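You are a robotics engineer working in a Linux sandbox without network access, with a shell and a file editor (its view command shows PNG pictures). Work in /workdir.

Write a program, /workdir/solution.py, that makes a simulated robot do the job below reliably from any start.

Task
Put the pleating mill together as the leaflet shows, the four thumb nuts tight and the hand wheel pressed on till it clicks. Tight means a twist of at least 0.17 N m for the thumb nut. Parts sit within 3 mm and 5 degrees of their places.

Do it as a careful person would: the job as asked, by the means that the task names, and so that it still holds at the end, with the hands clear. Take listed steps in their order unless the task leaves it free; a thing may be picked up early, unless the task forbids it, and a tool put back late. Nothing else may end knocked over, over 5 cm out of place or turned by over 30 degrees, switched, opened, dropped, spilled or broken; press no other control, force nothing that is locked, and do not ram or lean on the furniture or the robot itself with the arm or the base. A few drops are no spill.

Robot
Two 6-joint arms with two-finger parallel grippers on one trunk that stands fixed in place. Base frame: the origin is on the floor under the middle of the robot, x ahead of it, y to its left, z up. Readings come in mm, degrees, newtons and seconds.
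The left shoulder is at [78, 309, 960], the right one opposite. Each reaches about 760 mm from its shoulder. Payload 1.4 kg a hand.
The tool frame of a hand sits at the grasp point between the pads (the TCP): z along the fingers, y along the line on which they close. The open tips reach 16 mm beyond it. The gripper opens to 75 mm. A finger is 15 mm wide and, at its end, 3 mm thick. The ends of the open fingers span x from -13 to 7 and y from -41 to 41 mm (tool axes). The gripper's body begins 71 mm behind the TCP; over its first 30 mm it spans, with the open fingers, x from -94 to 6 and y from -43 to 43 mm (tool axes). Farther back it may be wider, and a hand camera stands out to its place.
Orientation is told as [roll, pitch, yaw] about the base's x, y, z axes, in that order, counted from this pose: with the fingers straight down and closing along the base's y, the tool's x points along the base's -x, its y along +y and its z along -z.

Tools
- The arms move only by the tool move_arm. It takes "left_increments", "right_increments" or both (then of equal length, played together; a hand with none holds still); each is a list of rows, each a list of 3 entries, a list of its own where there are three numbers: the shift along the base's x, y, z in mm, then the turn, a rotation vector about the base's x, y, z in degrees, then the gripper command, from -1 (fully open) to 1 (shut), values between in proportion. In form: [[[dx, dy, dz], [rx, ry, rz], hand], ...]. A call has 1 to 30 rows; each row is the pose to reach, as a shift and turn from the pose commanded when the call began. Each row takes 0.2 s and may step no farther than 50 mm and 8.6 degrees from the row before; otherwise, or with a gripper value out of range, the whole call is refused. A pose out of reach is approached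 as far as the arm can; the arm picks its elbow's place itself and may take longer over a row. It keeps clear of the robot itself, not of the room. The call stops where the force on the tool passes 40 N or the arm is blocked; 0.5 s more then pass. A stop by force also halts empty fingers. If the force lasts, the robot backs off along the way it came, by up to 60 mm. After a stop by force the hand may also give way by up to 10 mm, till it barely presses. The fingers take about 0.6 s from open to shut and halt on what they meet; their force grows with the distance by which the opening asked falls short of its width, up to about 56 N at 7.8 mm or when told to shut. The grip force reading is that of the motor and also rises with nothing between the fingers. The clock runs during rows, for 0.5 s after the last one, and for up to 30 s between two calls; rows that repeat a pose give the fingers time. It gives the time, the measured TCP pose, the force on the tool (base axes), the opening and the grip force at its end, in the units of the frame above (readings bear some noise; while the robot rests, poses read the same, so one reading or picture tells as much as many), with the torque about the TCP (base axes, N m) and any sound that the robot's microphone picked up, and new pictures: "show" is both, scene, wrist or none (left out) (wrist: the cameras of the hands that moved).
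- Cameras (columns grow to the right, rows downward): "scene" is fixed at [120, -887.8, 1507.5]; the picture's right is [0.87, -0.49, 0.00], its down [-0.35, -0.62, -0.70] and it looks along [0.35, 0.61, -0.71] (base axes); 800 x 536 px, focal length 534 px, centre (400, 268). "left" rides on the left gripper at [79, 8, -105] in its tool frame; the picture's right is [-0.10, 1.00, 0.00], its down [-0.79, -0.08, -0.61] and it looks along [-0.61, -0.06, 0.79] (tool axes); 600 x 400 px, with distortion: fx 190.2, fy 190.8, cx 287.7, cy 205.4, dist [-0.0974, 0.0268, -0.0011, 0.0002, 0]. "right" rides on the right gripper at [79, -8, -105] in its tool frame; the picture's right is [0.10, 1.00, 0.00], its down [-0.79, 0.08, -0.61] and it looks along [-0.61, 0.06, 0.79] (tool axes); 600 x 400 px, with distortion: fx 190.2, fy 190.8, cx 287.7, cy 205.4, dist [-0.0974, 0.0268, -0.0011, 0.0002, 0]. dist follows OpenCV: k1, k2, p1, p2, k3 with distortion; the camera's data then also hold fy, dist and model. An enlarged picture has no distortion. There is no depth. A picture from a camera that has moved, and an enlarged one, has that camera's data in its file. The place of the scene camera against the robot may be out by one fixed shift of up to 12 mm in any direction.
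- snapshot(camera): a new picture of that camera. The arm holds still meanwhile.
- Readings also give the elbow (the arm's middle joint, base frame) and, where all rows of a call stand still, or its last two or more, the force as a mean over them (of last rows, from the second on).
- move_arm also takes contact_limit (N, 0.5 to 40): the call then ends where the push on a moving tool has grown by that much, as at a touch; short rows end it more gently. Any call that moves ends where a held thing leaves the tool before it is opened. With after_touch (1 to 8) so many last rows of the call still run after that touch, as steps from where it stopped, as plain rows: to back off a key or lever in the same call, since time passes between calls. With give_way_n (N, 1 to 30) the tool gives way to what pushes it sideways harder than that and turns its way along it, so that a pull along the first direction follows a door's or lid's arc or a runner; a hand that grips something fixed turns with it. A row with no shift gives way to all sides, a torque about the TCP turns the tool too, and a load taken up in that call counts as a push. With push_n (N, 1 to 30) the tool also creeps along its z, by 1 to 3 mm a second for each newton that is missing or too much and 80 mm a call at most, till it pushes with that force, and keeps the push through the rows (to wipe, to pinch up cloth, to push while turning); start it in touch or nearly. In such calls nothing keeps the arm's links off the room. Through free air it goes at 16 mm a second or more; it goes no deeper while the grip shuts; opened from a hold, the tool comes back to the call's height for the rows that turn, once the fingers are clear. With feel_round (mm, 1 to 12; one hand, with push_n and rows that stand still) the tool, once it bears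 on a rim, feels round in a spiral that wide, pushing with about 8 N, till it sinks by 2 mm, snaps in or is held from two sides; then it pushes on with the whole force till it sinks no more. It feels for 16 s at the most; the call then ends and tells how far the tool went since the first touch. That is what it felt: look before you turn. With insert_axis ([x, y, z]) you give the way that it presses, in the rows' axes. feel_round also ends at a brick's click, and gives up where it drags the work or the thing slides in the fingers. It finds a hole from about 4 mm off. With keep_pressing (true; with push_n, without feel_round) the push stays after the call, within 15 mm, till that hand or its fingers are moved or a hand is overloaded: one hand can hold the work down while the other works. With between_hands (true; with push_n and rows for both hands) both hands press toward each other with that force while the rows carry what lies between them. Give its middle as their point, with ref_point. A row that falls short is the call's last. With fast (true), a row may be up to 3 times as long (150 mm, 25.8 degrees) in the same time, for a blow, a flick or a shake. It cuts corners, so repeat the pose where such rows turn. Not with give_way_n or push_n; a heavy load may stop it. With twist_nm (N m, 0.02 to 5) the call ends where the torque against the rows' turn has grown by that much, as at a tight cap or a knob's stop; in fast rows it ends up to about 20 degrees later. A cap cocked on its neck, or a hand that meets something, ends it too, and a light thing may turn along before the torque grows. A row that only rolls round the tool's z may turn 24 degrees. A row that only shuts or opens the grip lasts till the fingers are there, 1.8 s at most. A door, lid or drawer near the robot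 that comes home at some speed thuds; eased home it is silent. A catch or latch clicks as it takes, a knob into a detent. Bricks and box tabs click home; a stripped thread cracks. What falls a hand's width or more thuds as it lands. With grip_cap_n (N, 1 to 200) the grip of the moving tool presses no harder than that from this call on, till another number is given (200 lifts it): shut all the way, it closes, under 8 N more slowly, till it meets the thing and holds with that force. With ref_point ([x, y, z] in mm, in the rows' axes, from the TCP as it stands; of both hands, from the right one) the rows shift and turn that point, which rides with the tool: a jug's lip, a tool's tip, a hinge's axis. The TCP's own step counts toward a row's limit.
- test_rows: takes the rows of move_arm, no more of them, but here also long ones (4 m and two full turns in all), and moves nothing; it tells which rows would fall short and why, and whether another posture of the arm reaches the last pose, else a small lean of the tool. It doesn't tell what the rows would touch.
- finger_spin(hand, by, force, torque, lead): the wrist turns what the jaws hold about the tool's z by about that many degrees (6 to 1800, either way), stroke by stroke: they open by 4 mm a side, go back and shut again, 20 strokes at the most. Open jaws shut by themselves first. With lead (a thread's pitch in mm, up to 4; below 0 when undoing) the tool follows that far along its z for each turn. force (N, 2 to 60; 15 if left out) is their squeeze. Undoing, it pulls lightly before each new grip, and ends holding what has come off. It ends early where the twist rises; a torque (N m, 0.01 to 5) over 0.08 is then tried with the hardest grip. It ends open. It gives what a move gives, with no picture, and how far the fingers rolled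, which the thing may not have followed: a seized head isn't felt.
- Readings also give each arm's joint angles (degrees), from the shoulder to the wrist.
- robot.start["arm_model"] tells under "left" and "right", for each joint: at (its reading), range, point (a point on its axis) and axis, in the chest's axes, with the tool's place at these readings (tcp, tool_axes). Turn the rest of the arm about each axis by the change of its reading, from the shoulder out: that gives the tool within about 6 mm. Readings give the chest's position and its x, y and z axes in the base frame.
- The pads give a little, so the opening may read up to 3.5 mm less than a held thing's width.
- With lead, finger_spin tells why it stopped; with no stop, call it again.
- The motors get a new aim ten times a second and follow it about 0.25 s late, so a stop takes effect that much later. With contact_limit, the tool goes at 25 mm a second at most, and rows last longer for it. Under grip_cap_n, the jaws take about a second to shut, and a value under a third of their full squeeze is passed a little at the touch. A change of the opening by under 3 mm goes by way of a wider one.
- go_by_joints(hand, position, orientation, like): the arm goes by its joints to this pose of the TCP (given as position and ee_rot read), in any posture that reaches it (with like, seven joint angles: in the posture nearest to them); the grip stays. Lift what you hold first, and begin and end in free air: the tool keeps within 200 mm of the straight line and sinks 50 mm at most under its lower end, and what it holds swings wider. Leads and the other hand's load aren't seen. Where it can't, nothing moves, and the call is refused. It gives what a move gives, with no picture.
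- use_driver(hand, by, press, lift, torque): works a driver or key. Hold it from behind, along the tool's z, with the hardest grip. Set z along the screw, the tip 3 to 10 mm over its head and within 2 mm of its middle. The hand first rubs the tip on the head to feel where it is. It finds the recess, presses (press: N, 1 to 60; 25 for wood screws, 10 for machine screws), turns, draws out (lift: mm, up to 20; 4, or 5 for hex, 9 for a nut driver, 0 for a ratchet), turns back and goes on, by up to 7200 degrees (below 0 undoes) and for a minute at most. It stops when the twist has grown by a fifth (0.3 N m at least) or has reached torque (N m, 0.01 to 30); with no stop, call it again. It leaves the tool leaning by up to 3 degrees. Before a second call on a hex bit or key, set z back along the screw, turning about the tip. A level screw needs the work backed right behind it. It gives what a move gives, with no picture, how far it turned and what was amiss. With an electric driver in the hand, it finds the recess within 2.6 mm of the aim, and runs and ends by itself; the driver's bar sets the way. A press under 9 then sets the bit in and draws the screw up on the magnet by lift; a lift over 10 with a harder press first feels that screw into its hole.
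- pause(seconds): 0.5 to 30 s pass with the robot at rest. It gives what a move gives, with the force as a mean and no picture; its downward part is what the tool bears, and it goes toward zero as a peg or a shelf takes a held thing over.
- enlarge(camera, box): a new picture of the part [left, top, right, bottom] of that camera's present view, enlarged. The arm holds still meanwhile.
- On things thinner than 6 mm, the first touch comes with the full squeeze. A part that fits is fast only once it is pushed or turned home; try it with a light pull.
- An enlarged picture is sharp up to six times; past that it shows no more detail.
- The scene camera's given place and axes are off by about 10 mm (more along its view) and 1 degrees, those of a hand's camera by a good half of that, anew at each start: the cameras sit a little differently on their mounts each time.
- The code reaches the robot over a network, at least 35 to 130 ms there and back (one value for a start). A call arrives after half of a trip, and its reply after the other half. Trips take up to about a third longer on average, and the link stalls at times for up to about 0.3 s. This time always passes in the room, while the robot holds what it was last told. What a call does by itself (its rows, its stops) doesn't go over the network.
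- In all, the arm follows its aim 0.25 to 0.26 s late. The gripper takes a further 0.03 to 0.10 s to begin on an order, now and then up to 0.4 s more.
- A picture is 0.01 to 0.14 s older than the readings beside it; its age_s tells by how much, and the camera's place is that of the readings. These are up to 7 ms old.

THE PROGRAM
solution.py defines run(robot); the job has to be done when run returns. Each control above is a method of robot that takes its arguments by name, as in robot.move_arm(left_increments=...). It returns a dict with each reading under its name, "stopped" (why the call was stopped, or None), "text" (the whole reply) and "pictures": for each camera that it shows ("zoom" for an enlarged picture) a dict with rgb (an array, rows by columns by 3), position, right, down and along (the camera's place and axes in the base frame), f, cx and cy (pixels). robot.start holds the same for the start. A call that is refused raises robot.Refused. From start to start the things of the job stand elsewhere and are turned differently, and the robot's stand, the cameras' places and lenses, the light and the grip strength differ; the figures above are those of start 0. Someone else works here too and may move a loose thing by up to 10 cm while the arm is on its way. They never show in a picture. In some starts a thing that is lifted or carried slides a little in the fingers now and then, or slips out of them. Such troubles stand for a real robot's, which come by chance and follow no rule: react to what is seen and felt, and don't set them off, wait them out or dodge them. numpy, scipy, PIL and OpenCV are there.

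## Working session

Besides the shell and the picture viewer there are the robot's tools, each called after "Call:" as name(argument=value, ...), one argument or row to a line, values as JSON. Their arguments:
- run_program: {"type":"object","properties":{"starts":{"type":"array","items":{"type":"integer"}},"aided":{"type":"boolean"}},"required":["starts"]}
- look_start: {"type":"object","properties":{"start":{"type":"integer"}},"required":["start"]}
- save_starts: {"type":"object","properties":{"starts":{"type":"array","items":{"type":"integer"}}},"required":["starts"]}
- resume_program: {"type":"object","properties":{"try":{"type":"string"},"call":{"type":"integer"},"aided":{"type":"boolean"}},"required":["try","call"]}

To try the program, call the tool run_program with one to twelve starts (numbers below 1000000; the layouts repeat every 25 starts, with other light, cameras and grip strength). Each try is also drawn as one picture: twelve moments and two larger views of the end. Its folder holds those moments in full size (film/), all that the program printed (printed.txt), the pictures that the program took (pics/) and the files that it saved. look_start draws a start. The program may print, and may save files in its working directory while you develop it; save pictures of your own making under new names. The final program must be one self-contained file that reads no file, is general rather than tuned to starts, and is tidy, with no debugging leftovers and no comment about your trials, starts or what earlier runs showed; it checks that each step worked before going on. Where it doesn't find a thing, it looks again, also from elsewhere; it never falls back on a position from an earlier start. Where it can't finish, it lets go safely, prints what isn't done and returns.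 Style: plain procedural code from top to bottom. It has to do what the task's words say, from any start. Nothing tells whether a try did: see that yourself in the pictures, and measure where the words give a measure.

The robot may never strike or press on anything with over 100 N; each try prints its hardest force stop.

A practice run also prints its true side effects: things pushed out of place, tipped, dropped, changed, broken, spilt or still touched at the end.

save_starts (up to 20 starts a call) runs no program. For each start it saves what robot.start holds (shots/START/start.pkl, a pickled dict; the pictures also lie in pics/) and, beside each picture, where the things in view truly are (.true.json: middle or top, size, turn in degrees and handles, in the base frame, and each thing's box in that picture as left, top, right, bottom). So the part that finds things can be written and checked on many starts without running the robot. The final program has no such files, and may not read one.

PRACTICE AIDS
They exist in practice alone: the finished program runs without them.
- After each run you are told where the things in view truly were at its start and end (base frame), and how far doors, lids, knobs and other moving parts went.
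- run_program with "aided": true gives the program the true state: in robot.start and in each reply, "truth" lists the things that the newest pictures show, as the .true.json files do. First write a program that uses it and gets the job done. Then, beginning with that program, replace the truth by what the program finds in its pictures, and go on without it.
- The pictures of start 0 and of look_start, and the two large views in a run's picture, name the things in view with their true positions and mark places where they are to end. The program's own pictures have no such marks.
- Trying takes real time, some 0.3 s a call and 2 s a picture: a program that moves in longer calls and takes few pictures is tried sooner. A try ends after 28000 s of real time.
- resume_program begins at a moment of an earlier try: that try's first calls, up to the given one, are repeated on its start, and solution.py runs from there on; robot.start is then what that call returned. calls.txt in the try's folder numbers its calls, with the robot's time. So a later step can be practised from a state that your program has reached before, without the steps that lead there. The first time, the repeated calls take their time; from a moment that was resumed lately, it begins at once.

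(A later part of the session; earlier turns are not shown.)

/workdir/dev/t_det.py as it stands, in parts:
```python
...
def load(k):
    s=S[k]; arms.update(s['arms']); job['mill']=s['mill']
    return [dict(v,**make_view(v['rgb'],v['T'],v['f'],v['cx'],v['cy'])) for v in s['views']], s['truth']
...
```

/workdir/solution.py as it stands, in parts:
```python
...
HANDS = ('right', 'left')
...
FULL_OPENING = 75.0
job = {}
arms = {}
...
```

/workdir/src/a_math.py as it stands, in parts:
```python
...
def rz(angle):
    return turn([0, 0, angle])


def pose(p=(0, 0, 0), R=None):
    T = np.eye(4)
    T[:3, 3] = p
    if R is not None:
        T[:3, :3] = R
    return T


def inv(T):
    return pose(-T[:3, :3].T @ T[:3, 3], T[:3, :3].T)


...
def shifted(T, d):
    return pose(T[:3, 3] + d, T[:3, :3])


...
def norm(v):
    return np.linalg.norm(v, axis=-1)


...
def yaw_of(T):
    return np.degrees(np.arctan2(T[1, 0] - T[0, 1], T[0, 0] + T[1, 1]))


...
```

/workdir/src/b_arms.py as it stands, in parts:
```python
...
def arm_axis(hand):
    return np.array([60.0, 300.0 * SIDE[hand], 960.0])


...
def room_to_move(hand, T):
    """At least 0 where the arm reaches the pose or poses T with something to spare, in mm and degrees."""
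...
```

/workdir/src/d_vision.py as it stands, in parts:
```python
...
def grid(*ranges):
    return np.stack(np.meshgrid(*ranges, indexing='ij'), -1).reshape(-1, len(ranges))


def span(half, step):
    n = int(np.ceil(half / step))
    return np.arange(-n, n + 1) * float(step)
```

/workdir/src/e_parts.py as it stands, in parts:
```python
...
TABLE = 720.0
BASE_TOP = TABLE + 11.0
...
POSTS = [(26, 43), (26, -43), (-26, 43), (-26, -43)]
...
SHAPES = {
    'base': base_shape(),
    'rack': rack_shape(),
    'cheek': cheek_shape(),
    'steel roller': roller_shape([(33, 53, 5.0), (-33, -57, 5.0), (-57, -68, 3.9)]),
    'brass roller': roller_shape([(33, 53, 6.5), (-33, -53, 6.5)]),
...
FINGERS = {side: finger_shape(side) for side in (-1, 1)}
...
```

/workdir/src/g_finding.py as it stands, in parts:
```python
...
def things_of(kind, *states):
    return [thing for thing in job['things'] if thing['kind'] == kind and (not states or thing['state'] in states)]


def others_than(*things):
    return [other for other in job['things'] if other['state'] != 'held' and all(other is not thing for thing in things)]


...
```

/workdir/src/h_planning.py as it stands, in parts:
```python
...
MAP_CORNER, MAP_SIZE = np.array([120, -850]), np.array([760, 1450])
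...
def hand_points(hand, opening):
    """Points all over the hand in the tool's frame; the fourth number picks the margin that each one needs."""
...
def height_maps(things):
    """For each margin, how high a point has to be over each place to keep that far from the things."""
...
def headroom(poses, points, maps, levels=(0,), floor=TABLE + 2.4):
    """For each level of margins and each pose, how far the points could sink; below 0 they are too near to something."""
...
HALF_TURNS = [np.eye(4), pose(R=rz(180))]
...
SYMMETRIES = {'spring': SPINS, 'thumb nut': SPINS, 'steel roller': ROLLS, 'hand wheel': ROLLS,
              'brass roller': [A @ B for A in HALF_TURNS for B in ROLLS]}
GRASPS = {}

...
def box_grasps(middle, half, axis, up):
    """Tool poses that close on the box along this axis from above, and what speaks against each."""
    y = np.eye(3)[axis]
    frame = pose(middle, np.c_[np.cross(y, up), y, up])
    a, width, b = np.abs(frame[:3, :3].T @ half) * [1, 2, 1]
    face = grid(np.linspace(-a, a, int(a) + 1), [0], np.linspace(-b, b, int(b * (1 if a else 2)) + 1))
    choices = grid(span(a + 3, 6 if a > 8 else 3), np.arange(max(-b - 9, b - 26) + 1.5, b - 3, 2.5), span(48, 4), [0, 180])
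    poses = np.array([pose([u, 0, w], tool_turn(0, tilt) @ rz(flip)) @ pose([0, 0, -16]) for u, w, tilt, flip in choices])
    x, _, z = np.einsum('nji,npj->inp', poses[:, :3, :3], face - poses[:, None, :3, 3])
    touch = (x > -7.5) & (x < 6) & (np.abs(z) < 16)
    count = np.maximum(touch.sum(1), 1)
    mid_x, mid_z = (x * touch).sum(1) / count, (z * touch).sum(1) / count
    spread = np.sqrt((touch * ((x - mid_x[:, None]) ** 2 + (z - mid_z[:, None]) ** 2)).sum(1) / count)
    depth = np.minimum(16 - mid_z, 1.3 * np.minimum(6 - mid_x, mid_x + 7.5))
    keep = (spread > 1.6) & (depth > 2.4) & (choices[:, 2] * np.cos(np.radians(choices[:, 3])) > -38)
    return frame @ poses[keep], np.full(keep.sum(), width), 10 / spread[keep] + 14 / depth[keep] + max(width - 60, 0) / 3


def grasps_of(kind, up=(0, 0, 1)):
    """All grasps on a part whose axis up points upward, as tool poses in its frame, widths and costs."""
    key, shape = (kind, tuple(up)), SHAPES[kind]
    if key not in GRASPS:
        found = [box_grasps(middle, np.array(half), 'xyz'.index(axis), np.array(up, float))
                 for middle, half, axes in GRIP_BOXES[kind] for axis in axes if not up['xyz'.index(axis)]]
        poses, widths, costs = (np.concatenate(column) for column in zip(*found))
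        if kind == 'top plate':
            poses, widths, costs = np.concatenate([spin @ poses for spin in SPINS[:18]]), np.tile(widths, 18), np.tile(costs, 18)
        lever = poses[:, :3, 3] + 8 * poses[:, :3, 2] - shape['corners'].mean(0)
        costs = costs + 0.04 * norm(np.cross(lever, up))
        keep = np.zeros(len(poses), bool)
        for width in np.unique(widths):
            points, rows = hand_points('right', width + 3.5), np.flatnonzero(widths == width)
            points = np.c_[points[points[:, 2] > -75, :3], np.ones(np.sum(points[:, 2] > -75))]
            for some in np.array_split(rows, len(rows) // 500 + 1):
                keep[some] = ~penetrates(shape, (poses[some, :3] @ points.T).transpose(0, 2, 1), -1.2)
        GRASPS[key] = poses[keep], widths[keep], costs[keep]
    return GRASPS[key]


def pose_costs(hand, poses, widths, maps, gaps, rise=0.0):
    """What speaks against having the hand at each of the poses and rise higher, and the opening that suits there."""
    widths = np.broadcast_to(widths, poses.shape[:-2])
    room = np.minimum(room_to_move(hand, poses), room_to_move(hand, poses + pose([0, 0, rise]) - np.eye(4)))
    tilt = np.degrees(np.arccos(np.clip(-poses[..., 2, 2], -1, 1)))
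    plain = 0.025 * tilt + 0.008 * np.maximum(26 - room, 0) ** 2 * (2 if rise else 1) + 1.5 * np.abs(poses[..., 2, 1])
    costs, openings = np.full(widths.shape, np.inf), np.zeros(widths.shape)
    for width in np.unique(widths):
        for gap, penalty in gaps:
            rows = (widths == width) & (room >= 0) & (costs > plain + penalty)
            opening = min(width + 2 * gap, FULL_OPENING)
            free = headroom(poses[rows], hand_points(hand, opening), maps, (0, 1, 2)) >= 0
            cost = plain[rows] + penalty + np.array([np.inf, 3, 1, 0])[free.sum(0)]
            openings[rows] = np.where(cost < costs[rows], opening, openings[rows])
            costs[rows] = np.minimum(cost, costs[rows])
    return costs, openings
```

```bash
cd /workdir; python - <<'E'
s=open('src/h_planning.py').read()
s=s[:s.index('def pose_costs')]
s+='''def tilt_of(T):
    return np.degrees(np.arccos(np.clip(-T[..., 2, 2], -1, 1)))


def reach_costs(hand, poses, rise=0.0):
    """What speaks against each tool pose as far as the arm goes; with rise it has to move well there and that much higher."""
    room = room_to_move(hand, poses)
    if rise:
        room = np.minimum(room, room_to_move(hand, poses + pose([0, 0, rise]) - np.eye(4))) - 4
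    cost = 0.025 * tilt_of(poses) + 0.008 * np.maximum(26 - room, 0) ** 2 + 1.5 * np.abs(poses[..., 2, 1])
    return np.where((room >= 0) & (tilt_of(poses) < 56), cost, np.inf)


def crowding_costs(hand, poses, widths, maps, gaps):
    """What speaks against each tool pose as far as the things around go, and the opening that suits there."""
    costs, openings = np.full(len(poses), np.inf), np.zeros(len(poses))
    for width in np.unique(widths):
        for gap, penalty in gaps:
            rows, opening = np.flatnonzero((widths == width) & (costs > penalty)), min(width + 2 * gap, FULL_OPENING)
            free = headroom(poses[rows], hand_points(hand, opening), maps, (0, 1, 2)) >= 0
            cost = penalty + np.array([np.inf, 3, 1, 0])[free.sum(0)]
            openings[rows] = np.where(cost < costs[rows], opening, openings[rows])
            costs[rows] = np.minimum(cost, costs[rows])
    return costs, openings


def best_grasp(hand, grasps, sites, limit=np.inf):
    """The cheapest grasp that works at every site. A site offers several part poses, each at a cost of its own.

    Gives the cost, the grasp, its width, and for each site the tool's pose and opening."""
    poses, widths, costs = grasps
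    tools = [site['tools'] if 'tools' in site else np.array(site['poses'])[:, None] @ poses for site in sites]
    tables = [reach_costs(hand, tool, site['rise']) + np.reshape(site['costs'], (-1, 1)) for tool, site in zip(tools, sites)]
    openings = [np.full(table.shape, np.nan) for table in tables]
    while True:
        choices, totals = [table.argmin(0) for table in tables], costs + sum(table.min(0) for table in tables)
        order = np.argsort(totals)[:150]
        order = order[totals[order] < limit]
        if not len(order):
            return None
        k = order[0]
        if not any(np.isnan(opening[choice[k], k]) for opening, choice in zip(openings, choices)):
            return {'cost': totals[k], 'hand': hand, 'grasp': poses[k], 'width': widths[k],
                    'tools': [tool[choice[k], k] for tool, choice in zip(tools, choices)],
                    'openings': [opening[choice[k], k] for opening, choice in zip(openings, choices)]}
        for site, tool, table, opening, choice in zip(sites, tools, tables, openings, choices):
            some = order[np.isnan(opening[choice[order], order]) & np.isfinite(sum(table.min(0)[order] for table in tables))]
            extra, opening[choice[some], some] = crowding_costs(hand, tool[choice[some], some], widths[some], site['maps'], site['gaps'])
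            table[choice[some], some] += extra


def cheapest(plans):
    return min([plan for plan in plans if plan], key=lambda plan: plan['cost'], default=None)


def pick_site(thing):
    poses = [thing['T'] @ same for same in SYMMETRIES.get(thing['kind'], HALF_TURNS)]
    return {'poses': poses, 'costs': 0, 'rise': 0, 'maps': height_maps(others_than(thing)), 'gaps': ((10, 0), (5, 1))}


def seat_site(kind, seat):
    """The seat, and for parts that find the last of the way by themselves also places above it."""
    entry, drop = ENTRIES[kind]
    heights, sames = np.arange(0, drop + 1, 2.5), SYMMETRIES.get(kind, HALF_TURNS)
    poses = [shifted(job['mill'] @ seat @ same, [0, 0, height]) for height in heights for same in sames]
    return {'poses': poses, 'costs': np.repeat(0.3 * heights, len(sames)), 'rise': entry + 10,
            'maps': height_maps(others_than()), 'gaps': ((4, 0), (2.5, 0.7))}


def free_places(thing, hands):
    """Open places on the table that both of the hands reach with ease."""
    radius = norm(SHAPES[thing['kind']]['corners'][:, :2]).max()
    room = cv2.distanceTransform(np.uint8(height_maps(others_than(thing))[0] < TABLE), cv2.DIST_L2, 5)
    places = grid(np.arange(315 + radius, 560, 8), np.arange(-560, 240, 8.0))
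    room = room[tuple((places - MAP_CORNER).astype(int).T)] - radius
    far = np.max([norm(places - arm_axis(hand)[:2]) for hand in hands], 0)
    merit, chosen = np.where(room > 10, np.minimum(room, 50) - 0.3 * np.maximum(np.abs(far - 420) - 50, 0), -np.inf), []
    while len(chosen) < 5 and np.isfinite(merit.max()):
        chosen.append(places[merit.argmax()])
        merit[norm(places - chosen[-1]) < 45] = -np.inf
    return chosen


def stage_site(thing, hand, final):
    """Places to put the part down, each at the cost of taking it up from there with the final grasp."""
    poses = np.array([pose([x, y, TABLE], rz(yaw)) for x, y in free_places(thing, {hand, final['hand']}) for yaw in range(0, 360, 15)])
    site = pick_site(thing)
    tools = poses @ final['grasp']
    costs = reach_costs(final['hand'], tools) + crowding_costs(final['hand'], tools, np.full(len(tools), final['width']), site['maps'], site['gaps'])[0]
    period = (KINDS[thing['kind']][2] or 15) // 15
    costs = np.repeat(costs.reshape(-1, 24 // period, period).min(1)[:, None], 24 // period, 1).ravel()
    return dict(site, poses=poses[np.isfinite(costs)], costs=costs[np.isfinite(costs)], gaps=((6, 0), (3, 1)))


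def relay_plan(hand, thing, final, limit):
    """Brings the part to where the final grasp can take it."""
    site, grasps = pick_site(thing), grasps_of(thing['kind'])
    merit = grasps[2] + reach_costs(hand, np.array(site['poses'])[:, None] @ grasps[0]).min(0)
    stage = stage_site(thing, hand, final) if np.isfinite(merit.min()) else None
    if stage is None or not len(stage['poses']):
        return None
    keep = np.isfinite(merit)
    return best_grasp(hand, [column[keep] for column in grasps], [site, stage], limit)


def plan_step(kind, seat):
    """The best way to get a part of this kind toward its seat: straight there, or first to a better place on the table."""
    grasps, site = grasps_of(kind), seat_site(kind, seat)
    final = cheapest(best_grasp(hand, grasps, [site]) for hand in HANDS)
    if final is None:
        return None
    best, limit = None, np.inf
    things = sorted(things_of(kind, 'loose'), key=lambda thing: norm(thing['T'][:2, 3] - arm_axis(final['hand'])[:2]))
    for thing in things:
        for hand in HANDS:
            plan = best_grasp(hand, grasps, [pick_site(thing), site], limit)
            if plan:
                best, limit = dict(plan, thing=thing, direct=True), plan['cost']
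    for thing in things:
        for hand in HANDS:
            extra = final['cost'] - 2 + 6 * thing.get('relays', 0)
            plan = relay_plan(hand, thing, final, limit - extra) if limit - extra > 5 else None
            if plan:
                best, limit = dict(plan, thing=thing, direct=False), plan['cost'] + extra
    return best
'''
s=s.replace("GRASPS = {}","""ENTRIES = {  # how high over its seat a part first meets the mill, and from how high it may slide home by itself
    'cheek': (102, 0), 'steel roller': (39, 15), 'brass roller': (16, 7.5), 'feed block': (46, 5), 'side guide': (10, 0), 'tray': (6, 15),
    'pressure bar': (44, 0), 'spring': (32, 0), 'top plate': (12, 0), 'thumb nut': (2, 0), 'hand wheel': (2, 0)}
GRASPS = {}""")
open('src/h_planning.py','w').write(s)
E
cat > dev/t_plan.py <<'E'
exec(open('dev/dv.py').read())
import json,os
def say(*a): pass
NAME={'die spring':'spring','slotted cheek':'cheek','catch tray':'tray'}
MILL={0:(555.5,-180),1:(505.5,-180),2:(505.5,-180),3:(505.5,-80),4:(505.5,20),5:(505.5,-130),6:(505.5,-80),7:(505.5,-80),8:(505.5,-80),9:(505.5,-80),10:(505.5,-80),11:(555.5,-130)}
NUTS={0:[(671,-104),(726,-379),(362,-248),(399,-163)],1:[(439,-327),(386,-261),(446,-97),(364,-317)]}
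def truth_of(layout):
    T={}
    for c in ['scene','left','right']:
        for t in json.load(open(f'shots/{layout}/pics/000_{c}.true.json'))['things']: T[(t['name'],tuple(t['centre']))]=t
    return list(T.values())
STEPS=[('cheek',(0,43,0)),('cheek',(0,-43,0)),('steel roller',(0,0,23.7)),('brass roller',(0,0,49.1)),('feed block',(-44,0,0)),('side guide',(-44,23,36)),('side guide',(-44,-23,36)),('tray',(46.5,0,0)),('pressure bar',(0,43,58)),('pressure bar',(0,-43,58))]+[('spring',(x,y,70)) for x,y in POSTS]+[('top plate',(0,0,90))]+[('thumb nut',(x,y,100)) for x,y in POSTS]+[('hand wheel',(0,-66,23.7))]
def setup(k,mill=None):
    for h in HANDS: arms[h]={'errors':np.zeros(19),'shift':np.zeros(3),'held':None}
    job['mill']=pose([*(mill or MILL[k]),BASE_TOP]); job['things']=[{'kind':'base','T':job['mill'],'state':'fixed'}]
    for t in truth_of(k):
        kind=NAME.get(t['name'],t['name'])
        if kind=='steel roller':
            T=pose([*t['centre'][:2],TABLE],rz(t['yaw']-5))
            job['things']+=[{'kind':'rack','T':T,'state':'fixed'}]+[{'kind':n,'T':T@pose(p),'state':'loose'} for n,p in ON_RACK.items()]
        elif kind not in ON_RACK:
            job['things'].append({'kind':kind,'T':pose([*t['centre'][:2],TABLE],rz(t['yaw']+90)),'state':'loose'})
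    for p in NUTS.get(k,[]): job['things'].append({'kind':'thumb nut','T':pose([*p,TABLE]),'state':'loose'})
def show(kind,p,t):
    s=''
    for T,o in zip(p['tools'],p['openings']):
        s+=' | %s tilt%2.0f lean%3.0f yaw%4.0f room%3.0f open%2.0f'%(T[:3,3].round().astype(int),tilt_of(T),np.degrees(np.arcsin(T[2,1])),np.degrees(np.arctan2(-T[0,1],T[1,1])),room_to_move(p['hand'],T),o)
    print('%-12s %s %s c%4.1f w%2.0f g%s'%(kind,'DIR' if p['direct'] else 'rel',p['hand'][0],p['cost'],p['width'],p['grasp'][:3,3].round().astype(int)),s,'%.0fs'%t,flush=True)
if len(sys.argv)>1:
  for k in map(int,sys.argv[1:]):
    setup(k); print('layout',k,MILL[k])
    for kind,p in STEPS:
        if not things_of(kind,'loose'): continue
        for _ in range(3):
            t=time.time(); plan=plan_step(kind,pose(p))
            if plan is None:
                print(kind,'NO PLAN',[(x['T'][:2,3],yaw_of(x['T'])) for x in things_of(kind,'loose')]); things_of(kind,'loose')[0].update(T=job['mill']@pose(p),state='placed'); break
            show(kind,plan,time.time()-t); th=plan['thing']
            if plan['direct']: th.update(T=job['mill']@pose(p),state='placed'); break
            th.update(T=plan['tools'][1]@inv(plan['grasp']),relays=th.get('relays',0)+1)
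E
python dev/t_plan.py 0
```

```text
layout 0 (555.5, -180)
cheek        DIR r c 7.3 w28 g[21  5 63]  | [ 647 -279  783] tilt44 lean  0 yaw  55 room 22 open48 | [ 534 -142  794] tilt44 lean  0 yaw  90 room 60 open36 5s
cheek        rel r c 8.3 w28 g[21 -5 63]  | [629 -31 783] tilt44 lean -0 yaw  -7 room 16 open48 | [ 356 -486  783] tilt44 lean -0 yaw-105 room 57 open40 1s
cheek        DIR r c 4.3 w18 g[-14   0  49]  | [ 362 -492  769] tilt16 lean -0 yaw -15 room107 open38 | [ 542 -223  780] tilt16 lean  0 yaw  -0 room 63 open26 1s
steel roller DIR r c 8.9 w25 g[ 0 -9  8]  | [ 498 -362  751] tilt12 lean -0 yaw  69 room 77 open45 | [ 553 -189  762] tilt22 lean-18 yaw  90 room 77 open33 5s
brass roller DIR r c 6.6 w25 g[ 0  5 10]  | [ 553 -379  755] tilt20 lean  0 yaw  69 room 39 open45 | [ 556 -185  790] tilt20 lean  0 yaw  90 room 26 open33 3s
feed block   rel l c 5.6 w58 g[ 2  0 25]  | [628 143 745] tilt32 lean -0 yaw -18 room 33 open75 | [357 -70 745] tilt32 lean -0 yaw-135 room 48 open70 6s
feed block   DIR r c 5.2 w58 g[-11   0  28]  | [347 -80 748] tilt44 lean  0 yaw  45 room 49 open75 | [ 500 -180  759] tilt44 lean  0 yaw  -0 room100 open66 2s
side guide   DIR r c 7.2 w12 g[-10   0  20]  | [488 -52 740] tilt40 lean  0 yaw  37 room128 open32 | [ 501 -157  787] tilt40 lean  0 yaw  -0 room114 open20 3s
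side guide   DIR r c 7.2 w12 g[-10   0  20]  | [528  28 740] tilt40 lean  0 yaw  -9 room 47 open32 | [ 501 -203  787] tilt40 lean  0 yaw  -0 room106 open20 1s
tray NO PLAN [(array([ 523., -493.]), np.float64(167.0))]
pressure bar DIR r c10.3 w18 g[-30   0  18]  | [376 154 738] tilt48 lean  0 yaw -16 room 15 open38 | [ 526 -137  807] tilt48 lean  0 yaw  -0 room117 open26 4s
pressure bar NO PLAN [(array([534., 195.]), np.float64(-169.00000000000003))]
spring       DIR r c 6.1 w15 g[-4  0 23]  | [ 426 -214  743] tilt24 lean  0 yaw -78 room 36 open35 | [ 578 -138  824] tilt24 lean  0 yaw  20 room 36 open23 4s
spring       DIR r c 5.9 w15 g[ 2  0 23]  | [387  15 743] tilt20 lean -0 yaw 118 room 78 open35 | [ 579 -223  824] tilt20 lean -0 yaw  10 room 37 open23 3s
spring       DIR r c 5.4 w15 g[ 1  0 21]  | [404  98 741] tilt 4 lean  0 yaw -56 room 19 open35 | [ 530 -138  822] tilt 4 lean  0 yaw -90 room 22 open23 2s
spring       rel l c 3.8 w15 g[-1  0 19]  | [453 199 739] tilt 4 lean  0 yaw-116 room 34 open35 | [321 -88 739] tilt 4 lean  0 yaw  -0 room 48 open27 3s
spring       DIR r c 4.2 w15 g[ 0  0 22]  | [323 -88 742] tilt 0 lean  0 yaw  -0 room105 open35 | [ 530 -223  822] tilt 0 lean  0 yaw 110 room 37 open23 2s
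top plate    DIR r c 5.1 w15 g[ 2  0 25]  | [ 450 -627  745] tilt20 lean -0 yaw  17 room 45 open35 | [ 553 -180  846] tilt20 lean -0 yaw  -0 room 47 open23 2s
thumb nut    DIR r c 6.5 w23 g[-4  0 20]  | [ 358 -248  740] tilt24 lean  0 yaw  -0 room 59 open43 | [ 578 -138  851] tilt24 lean  0 yaw  20 room 30 open31 3s
thumb nut    DIR r c 6.3 w23 g[-2  0 20]  | [ 397 -163  740] tilt20 lean  0 yaw  -0 room100 open43 | [ 579 -223  851] tilt20 lean  0 yaw  10 room 30 open31 2s
thumb nut    DIR r c11.9 w23 g[-9  0 21]  | [ 717 -379  741] tilt48 lean  0 yaw  -0 room 18 open43 | [ 521 -137  852] tilt48 lean  0 yaw  -0 room119 open31 3s
thumb nut NO PLAN [(array([ 671., -104.]), np.float64(0.0))]
hand wheel   DIR r c 5.6 w41 g[ 0 -1  8]  | [ 443 -332  755] tilt 4 lean  0 yaw-111 room 32 open61 | [ 556 -247  763] tilt 4 lean  0 yaw -90 room 35 open49 3s
```

```bash
cd /workdir; cat > /tmp/a.py <<'E'
import sys; sys.argv=sys.argv[:1]
exec(open('dev/t_plan.py').read())
setup(0)
for kind,p in STEPS[:7]: things_of(kind,'loose')[0].update(T=job['mill']@pose(p),state='placed')
maps=height_maps(others_than())
P,W,C=grasps_of('tray')
for drop in (0,10,20,30,40):
    T=shifted(job['mill']@pose((46.5,0,0)),[0,0,drop])@P
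    ok=room_to_move('right',T)>4
    best=[]
    for w in (50,55):
        r=np.flatnonzero(ok&(W==w)); h=headroom(T[r],hand_points('right',w+5),maps,(0,))[0]
        k=r[h.argmax()]; print(drop,w,len(r),h.max(),P[k][:3,3],tilt_of(P[k]),P[k][:3,2],P[k][:3,0],C[k],room_to_move('right',T[k]))
for kind,p in STEPS[7:9]: things_of(kind,'loose')[0].update(T=job['mill']@pose(p),state='placed')
kind,p=STEPS[9]
site=seat_site(kind,pose(p)); f=best_grasp('right',grasps_of(kind),[site]); print(f)
th=things_of(kind,'loose')[0]; print(th['T'][:3,3], free_places(th,{'left','right'}))
st=stage_site(th,'left',f); print(len(st['poses']), st['costs'])
print(best_grasp('left',grasps_of(kind),[pick_site(th)]))
E
python /tmp/a.py
```

```text
Traceback (most recent call last):
  File "/tmp/a.py", line 13, in <module>
    k=r[h.argmax()]; print(drop,w,len(r),h.max(),P[k][:3,3],tilt_of(P[k]),P[k][:3,2],P[k][:3,0],C[k],room_to_move('right',T[k]))
        ~~~~~~~~^^
ValueError: attempt to get argmax of an empty sequence
```

```bash
cd /workdir; sed -i 's/        k=r\[h.argmax()\];/        if not len(r): continue\n        k=r[h.argmax()];/' /tmp/a.py; python /tmp/a.py
```

```text
0 55 587 -16.6190185546875 [17.49  0.   31.62] 24.000000000000004 [ 0.41  0.   -0.91] [-0.91  0.   -0.41] 10.04455774819284 14.670993901370252
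10 55 584 -6.6190185546875 [17.49  0.   31.62] 24.000000000000004 [ 0.41  0.   -0.91] [-0.91  0.   -0.41] 10.04455774819284 13.76118934789639
20 55 584 3.3809814453125 [17.49  0.   31.62] 24.000000000000004 [ 0.41  0.   -0.91] [-0.91  0.   -0.41] 10.04455774819284 12.65283691216905
30 55 584 13.3809814453125 [17.49  0.   31.62] 24.000000000000004 [ 0.41  0.   -0.91] [-0.91  0.   -0.41] 10.04455774819284 11.347254605419721
40 55 579 23.3809814453125 [17.49  0.   31.62] 24.000000000000004 [ 0.41  0.   -0.91] [-0.91  0.   -0.41] 10.04455774819284 9.84598006211587
{'cost': np.float64(5.870341973492423), 'hand': 'right', 'grasp': array([[  0.94,   0.  ,  -0.34, -24.53],
       [  0.  ,  -1.  ,   0.  ,   0.  ],
       [ -0.34,  -0.  ,  -0.94,   7.54],
       [  0.  ,   0.  ,   0.  ,   1.  ]]), 'width': np.float64(18.0), 'tools': [array([[  -0.94,    0.  ,    0.34,  580.03],
       [  -0.  ,    1.  ,   -0.  , -223.  ],
       [  -0.34,   -0.  ,   -0.94,  796.54],
       [   0.  ,    0.  ,    0.  ,    1.  ]])], 'openings': [np.float64(26.0)]}
[534. 195. 720.] [array([351.14, -72.  ]), array([479.14,   0.  ]), array([399.14, -72.  ]), array([455.14, -40.  ]), array([487.14,  48.  ])]
0 []
{'cost': np.float64(5.408207922754683), 'hand': 'left', 'grasp': array([[ -1. ,   0. ,   0. , -18. ],
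       [  0. ,   1. ,   0. ,   0. ],
       [  0. ,   0. ,  -1. ,  18.5],
       [  0. ,   0. ,   0. ,   1. ]]), 'width': np.float64(18.0), 'tools': [array([[ -0.98,  -0.19,   0.  , 516.33],
       [ -0.19,   0.98,   0.  , 191.57],
       [  0.  ,   0.  ,  -1.  , 738.5 ],
       [  0.  ,   0.  ,   0.  ,   1.  ]])], 'openings': [np.float64(38.0)]}
```

```bash
cd /workdir; python - <<'E'
s=open('src/h_planning.py').read()
s=s.replace("""        costs = costs + 0.04 * norm(np.cross(lever, up))
""","""        costs = costs + 0.04 * norm(np.cross(lever, up))
        lowest = ((poses[:, :3, :3] @ FINGERS[1]['hulls'][0].T + poses[:, :3, 3:]).transpose(0, 2, 1) @ up).min(1)
        costs[lowest < (shape['corners'] @ up).min() + 2.5] = np.inf
""")
s=s.replace("np.flatnonzero(widths == width)\n            points","np.flatnonzero((widths == width) & np.isfinite(costs))\n            points")
s=s.replace("10 / spread[keep] + 14 / depth[keep] + max(width - 60, 0) / 3","10 / spread[keep] + 14 / depth[keep] + max(width - 60, 0) / 3 + 1.5 * (axis != 1 and b < 10)")
s=s.replace("""    cost = 0.025 * tilt_of(poses) + 0.008 * np.maximum(26 - room, 0) ** 2 + 1.5 * np.abs(poses[..., 2, 1])
    return np.where((room >= 0) & (tilt_of(poses) < 56), cost, np.inf)""","""    tilt = tilt_of(poses)
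    cost = 0.025 * tilt + (0.01 if rise else 0.004) * np.maximum(tilt - 26, 0) ** 2 + 0.008 * np.maximum(26 - room, 0) ** 2
    return np.where((room >= 0) & (tilt < 56), cost + 1.5 * np.abs(poses[..., 2, 1]), np.inf)""")
s=s.replace("'tray': (6, 15)","'tray': (6, 25)")
a=s.index('def relay_plan'); b=s.index('def plan_step')
s=s[:a]+'''def askew_site(thing, grasps):
    """Picks in which the pads meet the part at a slant and turn it their way as they close."""
    site = pick_site(thing)
    tools = (np.array(site['poses'])[:, None] @ grasps[0])[:, None]
    slants = grid(span(45, 15) if KINDS[thing['kind']][2] else [0], span(20, 10))
    pads, level = tools[..., :3, 3] + 8 * tools[..., :3, 2], np.cross(tools[..., :3, 1], [0, 0, 1])
    turns = slants[:, 0, None, None] * np.array([0, 0, 1]) + slants[:, 1, None, None] * level
    R = Rotation.from_rotvec(turns.reshape(-1, 3), degrees=True).as_matrix().reshape(*turns.shape, 3) @ tools[..., :3, :3]
    tools = np.repeat(tools, len(slants), 1)
    tools[..., :3, :3], tools[..., :3, 3] = R, pads - 8 * R[..., 2]
    return {'tools': tools.reshape(-1, *tools.shape[2:]), 'costs': np.tile(2 + np.abs(slants) @ [0.04, 0.12], len(tools)), 'rise': 0,
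            'maps': height_maps(others_than()), 'gaps': ((11, 0), (18, 0.2), (28, 0.4), (6, 1))}


def relay_plan(hand, thing, final, limit, askew):
    """Brings the part to where the final grasp can take it."""
    grasps = grasps_of(thing['kind'])
    if norm(thing['T'][:2, 3] - arm_axis(hand)[:2]) > 740:
        return None
    if askew:
        grasps = [column[(tilt_of(grasps[0]) > 20) & (grasps[0][:, 2, 0] < 0)] for column in grasps]
    site = askew_site(thing, grasps) if askew else pick_site(thing)
    tools = site['tools'] if askew else np.array(site['poses'])[:, None] @ grasps[0]
    keep, stage = np.isfinite(reach_costs(hand, tools).min(0)), stage_site(thing, hand, final)
    if not keep.any() or not len(stage['poses']):
        return None
    return best_grasp(hand, [column[keep] for column in grasps], [dict(site, tools=tools[:, keep]), stage], limit)


'''+s[b:]
s=s.replace("""    for thing in things:
        for hand in HANDS:
            extra = final['cost'] - 2 + 6 * thing.get('relays', 0)
            plan = relay_plan(hand, thing, final, limit - extra) if limit - extra > 5 else None
            if plan:
                best, limit = dict(plan, thing=thing, direct=False), plan['cost'] + extra
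""","""    for askew, least in ((False, 5), (True, 10)):
        for thing in things:
            for hand in HANDS:
                extra = final['cost'] - 2 + 6 * thing.get('relays', 0)
                plan = relay_plan(hand, thing, final, limit - extra, askew) if limit - extra > least else None
                if plan:
                    best, limit = dict(plan, thing=thing, direct=False), plan['cost'] + extra
""")
open('src/h_planning.py','w').write(s)
E
(python dev/t_plan.py 0 2 4 6 8 10 > /tmp/p1.txt &  python dev/t_plan.py 1 3 5 7 9 11 > /tmp/p2.txt; wait) 2>&1 | tail; head -32 /tmp/p1.txt; cat /tmp/p1.txt /tmp/p2.txt | awk '/layout|NO PLAN/ {print; next} {split($0,a," c"); c=substr($0,index($0," c")+2,4)+0; if (c>9.5 && $0 !~ /cheek/ ) print}' | cut -c1-200
```

```text
layout 0 (555.5, -180)
cheek        rel r c 9.9 w18 g[-37   0  53]  | [ 636 -265  773] tilt40 lean  0 yaw -35 room 48 open38 | [ 338 -496  773] tilt40 lean  0 yaw  -0 room 59 open30 5s
cheek        DIR r c 4.4 w18 g[15  0 49]  | [ 360 -496  769] tilt20 lean -0 yaw  -0 room101 open38 | [ 541 -137  780] tilt20 lean -0 yaw  -0 room 59 open26 1s
cheek        rel r c12.3 w18 g[19  0 51]  | [633 -29 771] tilt41 lean-20 yaw  83 room 20 open40 | [ 380 -478  771] tilt36 lean -0 yaw-105 room 59 open30 6s
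cheek        DIR r c 4.3 w18 g[14  0 49]  | [ 379 -483  769] tilt16 lean -0 yaw-105 room 78 open38 | [ 542 -223  780] tilt16 lean -0 yaw  -0 room 63 open26 1s
steel roller DIR r c10.4 w25 g[ 0 -9  8]  | [ 498 -362  751] tilt12 lean -0 yaw  69 room 77 open45 | [ 553 -189  762] tilt22 lean-18 yaw  90 room 77 open33 7s
brass roller DIR r c 8.1 w25 g[ 0 -5 10]  | [ 553 -379  755] tilt20 lean -0 yaw  69 room 39 open45 | [ 556 -185  790] tilt20 lean -0 yaw  90 room 26 open33 3s
feed block   rel l c 5.5 w58 g[ 8  0 26]  | [623 144 746] tilt28 lean -0 yaw -18 room 22 open75 | [360 -67 746] tilt28 lean -0 yaw-135 room 50 open70 12s
feed block   DIR r c 6.3 w58 g[26  0 33]  | [336 -91 753] tilt32 lean -0 yaw  45 room 64 open75 | [ 485 -180  764] tilt32 lean -0 yaw  -0 room117 open66 6s
side guide   DIR r c 7.6 w12 g[-20   0  22]  | [480 -58 742] tilt28 lean  0 yaw  37 room120 open32 | [ 492 -157  789] tilt28 lean  0 yaw  -0 room138 open20 3s
side guide   DIR r c 7.9 w12 g[14  0 21]  | [524  28 741] tilt32 lean -0 yaw  -9 room 28 open32 | [ 497 -203  788] tilt32 lean -0 yaw  -0 room122 open20 1s
tray         DIR r c19.1 w55 g[11  0 32]  | [ 534 -496  752] tilt24 lean  0 yaw -13 room 75 open75 | [ 613 -180  788] tilt24 lean  0 yaw  -0 room 18 open63 6s
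pressure bar rel l c 5.2 w18 g[ 0  0 18]  | [405 146 738] tilt 0 lean  0 yaw -16 room 90 open38 | [351 -72 738] tilt 0 lean  0 yaw-150 room 43 open30 4s
pressure bar DIR r c 8.4 w18 g[-25   0  20]  | [330 -84 740] tilt24 lean  0 yaw  30 room 80 open38 | [ 531 -137  809] tilt24 lean  0 yaw  -0 room 79 open26 1s
pressure bar rel l c 6.0 w18 g[-18   0  18]  | [516 192 738] tilt 0 lean  0 yaw  11 room 22 open38 | [333 -72 738] tilt 0 lean  0 yaw  -0 room 43 open30 2s
pressure bar DIR r c 8.2 w18 g[27  0 21]  | [324 -72 741] tilt12 lean -0 yaw  -0 room110 open38 | [ 528 -223  810] tilt12 lean -0 yaw  -0 room 55 open26 1s
spring       DIR r c 6.1 w15 g[-4  0 23]  | [ 426 -214  743] tilt24 lean  0 yaw -78 room 36 open35 | [ 578 -138  824] tilt24 lean  0 yaw  20 room 36 open23 3s
spring       DIR r c 5.9 w15 g[-2  0 23]  | [384  19 743] tilt20 lean  0 yaw -52 room 30 open35 | [ 579 -223  824] tilt20 lean  0 yaw  10 room 37 open23 2s
spring       DIR r c 5.4 w15 g[-1  0 21]  | [404  98 741] tilt 4 lean  0 yaw -56 room 19 open35 | [ 530 -138  822] tilt 4 lean  0 yaw -90 room 22 open23 1s
spring       rel l c 3.8 w15 g[ 1  0 19]  | [452 199 739] tilt 4 lean -0 yaw -36 room 93 open35 | [324 -87 739] tilt 4 lean -0 yaw-150 room 47 open27 2s
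spring       DIR r c 4.2 w15 g[ 0  0 22]  | [323 -88 742] tilt 0 lean  0 yaw  30 room102 open35 | [ 530 -223  822] tilt 0 lean  0 yaw 110 room 37 open23 1s
top plate    DIR r c 5.1 w15 g[ 2  2 25]  | [ 453 -624  745] tilt20 lean -0 yaw-113 room 33 open35 | [ 554 -182  846] tilt20 lean -0 yaw  50 room 40 open23 2s
thumb nut    DIR r c 6.5 w23 g[ 4  0 20]  | [ 361 -245  740] tilt24 lean -0 yaw -80 room 36 open43 | [ 578 -138  851] tilt24 lean -0 yaw  20 room 30 open31 2s
thumb nut    DIR r c 6.3 w23 g[ 2  0 20]  | [ 398 -161  740] tilt20 lean -0 yaw -70 room 38 open43 | [ 579 -223  851] tilt20 lean -0 yaw  10 room 30 open31 2s
thumb nut    DIR r c17.0 w23 g[ 8  0 19]  | [ 718 -379  739] tilt44 lean -0 yaw  -0 room  4 open43 | [ 523 -132  850] tilt44 lean -0 yaw -40 room 85 open31 5s
thumb nut    rel r c26.0 w23 g[ 9  0 23]  | [664 -99 743] tilt49 lean 10 yaw -40 room  2 open45 | [ 331 -552  743] tilt48 lean -0 yaw-120 room 43 open35 4s
thumb nut    DIR r c 4.7 w23 g[ 0  0 18]  | [ 327 -560  738] tilt 0 lean  0 yaw  60 room 33 open43 | [ 530 -223  850] tilt 0 lean  0 yaw 110 room 34 open31 1s
hand wheel   DIR r c 7.1 w41 g[ 0 -1  8]  | [ 443 -332  755] tilt 4 lean  0 yaw-111 room 32 open61 | [ 556 -247  763] tilt 4 lean  0 yaw -90 room 35 open49 6s
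layout 2 (505.5, -180)
cheek        DIR r c 4.0 w18 g[17  0 52]  | [ 340 -250  772] tilt 8 lean -0 yaw   4 room 86 open38 | [ 488 -137  783] tilt 8 lean -0 yaw  -0 room 60 open26 2s
cheek        DIR r c 3.7 w18 g[-16   0  49]  | [379 -54 769] tilt 4 lean  0 yaw -30 room 85 open38 | [ 489 -223  780] tilt 4 lean  0 yaw  -0 room 65 open26 1s
steel roller DIR r c10.8 w25 g[ 0 -9  8]  | [ 557 -394  751] tilt12 lean -0 yaw  94 room 20 open45 | [ 503 -189  762] tilt22 lean-18 yaw  90 room 80 open33 12s
layout 0 (555.5, -180)
steel roller DIR r c10.4 w25 g[ 0 -9  8]  | [ 498 -362  751] tilt12 lean -0 yaw  69 room 77 open45 | [ 553 -189  762] tilt22 lean-18 yaw  90 room 77 open33 7s
tray         DIR r c19.1 w55 g[11  0 32]  | [ 534 -496  752] tilt24 lean  0 yaw -13 room 75 open75 | [ 613 -180  788] tilt24 lean  0 yaw  -0 room 18 open63 6s
thumb nut    DIR r c17.0 w23 g[ 8  0 19]  | [ 718 -379  739] tilt44 lean -0 yaw  -0 room  4 open43 | [ 523 -132  850] tilt44 lean -0 yaw -40 room 85 open31 5s
thumb nut    rel r c26.0 w23 g[ 9  0 23]  | [664 -99 743] tilt49 lean 10 yaw -40 room  2 open45 | [ 331 -552  743] tilt48 lean -0 yaw-120 room 43 open35 4s
layout 2 (505.5, -180)
steel roller DIR r c10.8 w25 g[ 0 -9  8]  | [ 557 -394  751] tilt12 lean -0 yaw  94 room 20 open45 | [ 503 -189  762] tilt22 lean-18 yaw  90 room 80 open33 12s
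side guide   rel r c10.6 w46 g[ 0 -4 20]  | [622  -7 740] tilt40 lean -0 yaw  20 room 18 open66 | [ 396 -428  740] tilt40 lean -0 yaw-105 room 33 open58 3s
pressure bar NO PLAN [(array([703., -88.]), np.float64(106.0))]
layout 4 (505.5, 20)
steel roller DIR r c10.4 w25 g[ 0 -9  8]  | [ 559 -228  751] tilt12 lean -0 yaw  91 room 28 open45 | [503  11 762] tilt22 lean-18 yaw  90 room 54 open33 6s
tray         DIR l c21.2 w55 g[10  0 31]  | [358 -95 751] tilt28 lean  0 yaw -45 room110 open75 | [562  20 787] tilt28 lean  0 yaw  -0 room 18 open63 21s
pressure bar DIR l c15.4 w70 g[ 0 -9 20]  | [601 140 740] tilt36 lean -0 yaw -20 room 73 open75 | [506 -14 809] tilt36 lean -0 yaw -90 room 39 open75 2s
spring       rel l c11.5 w15 g[ 9  0 19]  | [699 138 739] tilt48 lean -0 yaw -12 room 21 open35 | [325 -79 739] tilt48 lean -0 yaw-105 room 88 open27 3s
hand wheel   DIR r c10.2 w41 g[ 0 -7  7]  | [ 497 -227  754] tilt24 lean  0 yaw -89 room 60 open61 | [507 -53 762] tilt27 lean-12 yaw -90 room 12 open49 7s
layout 6 (505.5, -80)
steel roller DIR r c13.9 w25 g[ 0 -9  8]  | [ 610 -284  751] tilt17 lean-12 yaw 110 room 10 open45 | [503 -89 762] tilt22 lean-18 yaw  90 room104 open33 10s
brass roller DIR r c10.0 w25 g[  0 -15  11]  | [ 653 -242  755] tilt27 lean 24 yaw -70 room 34 open45 | [506 -95 791] tilt12 lean -0 yaw  90 room 39 open33 6s
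tray         DIR r c16.0 w55 g[-19   0  27]  | [ 441 -392  747] tilt20 lean -0 yaw  -0 room115 open75 | [571 -80 763] tilt20 lean -0 yaw  -0 room 12 open63 16s
layout 8 (505.5, -80)
steel roller DIR r c10.6 w25 g[ 0 -9  8]  | [ 589 -331  751] tilt13 lean -6 yaw  80 room 28 open45 | [503 -89 762] tilt22 lean-18 yaw  90 room104 open33 8s
tray         DIR r c16.0 w55 g[-19   0  27]  | [ 369 -560  747] tilt20 lean -0 yaw  -0 room127 open75 | [571 -80 763] tilt20 lean -0 yaw  -0 room 12 open63 16s
spring       rel l c10.4 w15 g[-8  0 20]  | [641   7 740] tilt44 lean  0 yaw -30 room 16 open35 | [314 -88 740] tilt44 lean  0 yaw  -0 room 89 open27 4s
layout 10 (505.5, -80)
steel roller DIR r c10.4 w25 g[ 0 -9  8]  | [ 449 -253  751] tilt12 lean -0 yaw  92 room 60 open45 | [503 -89 762] tilt22 lean-18 yaw  90 room104 open33 6s
tray         DIR r c16.0 w55 g[-19   0  27]  | [ 366 -569  747] tilt20 lean -0 yaw -30 room124 open75 | [571 -80 763] tilt20 lean -0 yaw  -0 room 12 open63 16s
pressure bar rel l c15.6 w70 g[ 0 10 20]  | [653  87 740] tilt40 lean  0 yaw  -3 room 18 open75 | [351   2 740] tilt40 lean  0 yaw -90 room104 open75 3s
layout 1 (505.5, -180)
steel roller DIR r c12.2 w25 g[ 0 -9  8]  | [ 614 -349  751] tilt17 lean-12 yaw  99 room 19 open45 | [ 503 -189  762] tilt22 lean-18 yaw  90 room 80 open33 7s
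brass roller DIR r c10.0 w25 g[ 0 15 11]  | [ 664 -317  755] tilt27 lean 24 yaw -81 room 27 open45 | [ 506 -195  791] tilt12 lean  0 yaw  90 room 65 open33 5s
pressure bar DIR r c14.8 w70 g[ 0  8 21]  | [ 646 -212  741] tilt32 lean  0 yaw  36 room 19 open75 | [ 506 -231  810] tilt32 lean  0 yaw  90 room 53 open75 2s
layout 3 (505.5, -80)
steel roller DIR r c10.4 w25 g[ 0 -9  8]  | [ 532 -277  751] tilt12 lean -0 yaw  76 room 61 open45 | [503 -89 762] tilt22 lean-18 yaw  90 room104 open33 6s
tray         rel r c10.6 w50 g[  0 -18  20]  | [ 665 -451  740] tilt48 lean -0 yaw  26 room 22 open70 | [ 359 -545  740] tilt48 lean -0 yaw-120 room 34 open62 15s
tray         DIR r c16.0 w55 g[-19   0  27]  | [ 366 -569  747] tilt20 lean -0 yaw -30 room124 open75 | [571 -80 763] tilt20 lean -0 yaw  -0 room 12 open63 28s
layout 5 (505.5, -130)
steel roller DIR r c10.4 w25 g[ 0 -9  8]  | [ 544 -395  751] tilt12 lean -0 yaw  71 room 39 open45 | [ 503 -139  762] tilt22 lean-18 yaw  90 room 93 open33 5s
tray         DIR r c10.6 w55 g[-20   0  22]  | [370 -24 742] tilt16 lean -0 yaw  -0 room120 open75 | [ 572 -130  753] tilt16 lean -0 yaw  -0 room 15 open63 16s
pressure bar DIR r c10.4 w18 g[-26   0  21]  | [483 122 741] tilt32 lean  0 yaw  52 room 24 open38 | [479 -87 810] tilt32 lean  0 yaw  -0 room134 open26 2s
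layout 7 (505.5, -80)
steel roller DIR r c10.4 w25 g[ 0 -9  8]  | [ 549 -297  751] tilt12 lean -0 yaw  73 room 44 open45 | [503 -89 762] tilt22 lean-18 yaw  90 room104 open33 7s
tray         DIR r c16.0 w55 g[-19   0  27]  | [ 400 -361  747] tilt20 lean -0 yaw  -1 room 89 open75 | [571 -80 763] tilt20 lean -0 yaw  -0 room 12 open63 20s
pressure bar rel r c13.9 w18 g[ 4  0 20]  | [ 668 -147  740] tilt40 lean -0 yaw  10 room 26 open74 | [ 353 -556  740] tilt40 lean -0 yaw-120 room 49 open30 8s
pressure bar rel l c20.6 w18 g[-30   0  18]  | [677  33 738] tilt48 lean  0 yaw -36 room  5 open40 | [321  40 738] tilt48 lean  0 yaw  -0 room 71 open30 4s
layout 9 (505.5, -80)
steel roller DIR r c12.1 w25 g[ 0 -9  8]  | [ 531 -326  751] tilt13 lean  6 yaw 106 room 13 open45 | [503 -89 762] tilt22 lean-18 yaw  90 room104 open33 8s
side guide   DIR l c10.7 w12 g[22  0 22]  | [641  49 742] tilt40 lean -0 yaw -24 room 20 open32 | [ 439 -103  789] tilt40 lean -0 yaw  -0 room 57 open20 3s
tray         DIR r c16.0 w55 g[-19   0  27]  | [ 407 -512  747] tilt20 lean -0 yaw -68 room128 open75 | [571 -80 763] tilt20 lean -0 yaw  -0 room 12 open63 23s
spring       rel l c11.8 w15 g[ 9  0 19]  | [640 -20 739] tilt48 lean -0 yaw -31 room 18 open35 | [329 -82 739] tilt48 lean -0 yaw-135 room 43 open27 5s
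layout 11 (555.5, -130)
steel roller DIR r c10.4 w25 g[ 0 -9  8]  | [ 542 -366  751] tilt12 lean -0 yaw  92 room 30 open45 | [ 553 -139  762] tilt22 lean-18 yaw  90 room 86 open33 6s
tray         DIR r c21.5 w55 g[10  0 31]  | [ 533 -243  751] tilt28 lean  0 yaw   6 room129 open75 | [ 612 -130  787] tilt28 lean  0 yaw  -0 room 21 open63 9s
pressure bar rel l c14.4 w70 g[ 0 -9 20]  | [622  55 740] tilt36 lean -0 yaw -10 room 22 open75 | [358 -57 740] tilt36 lean -0 yaw-135 room 42 open75 4s
```

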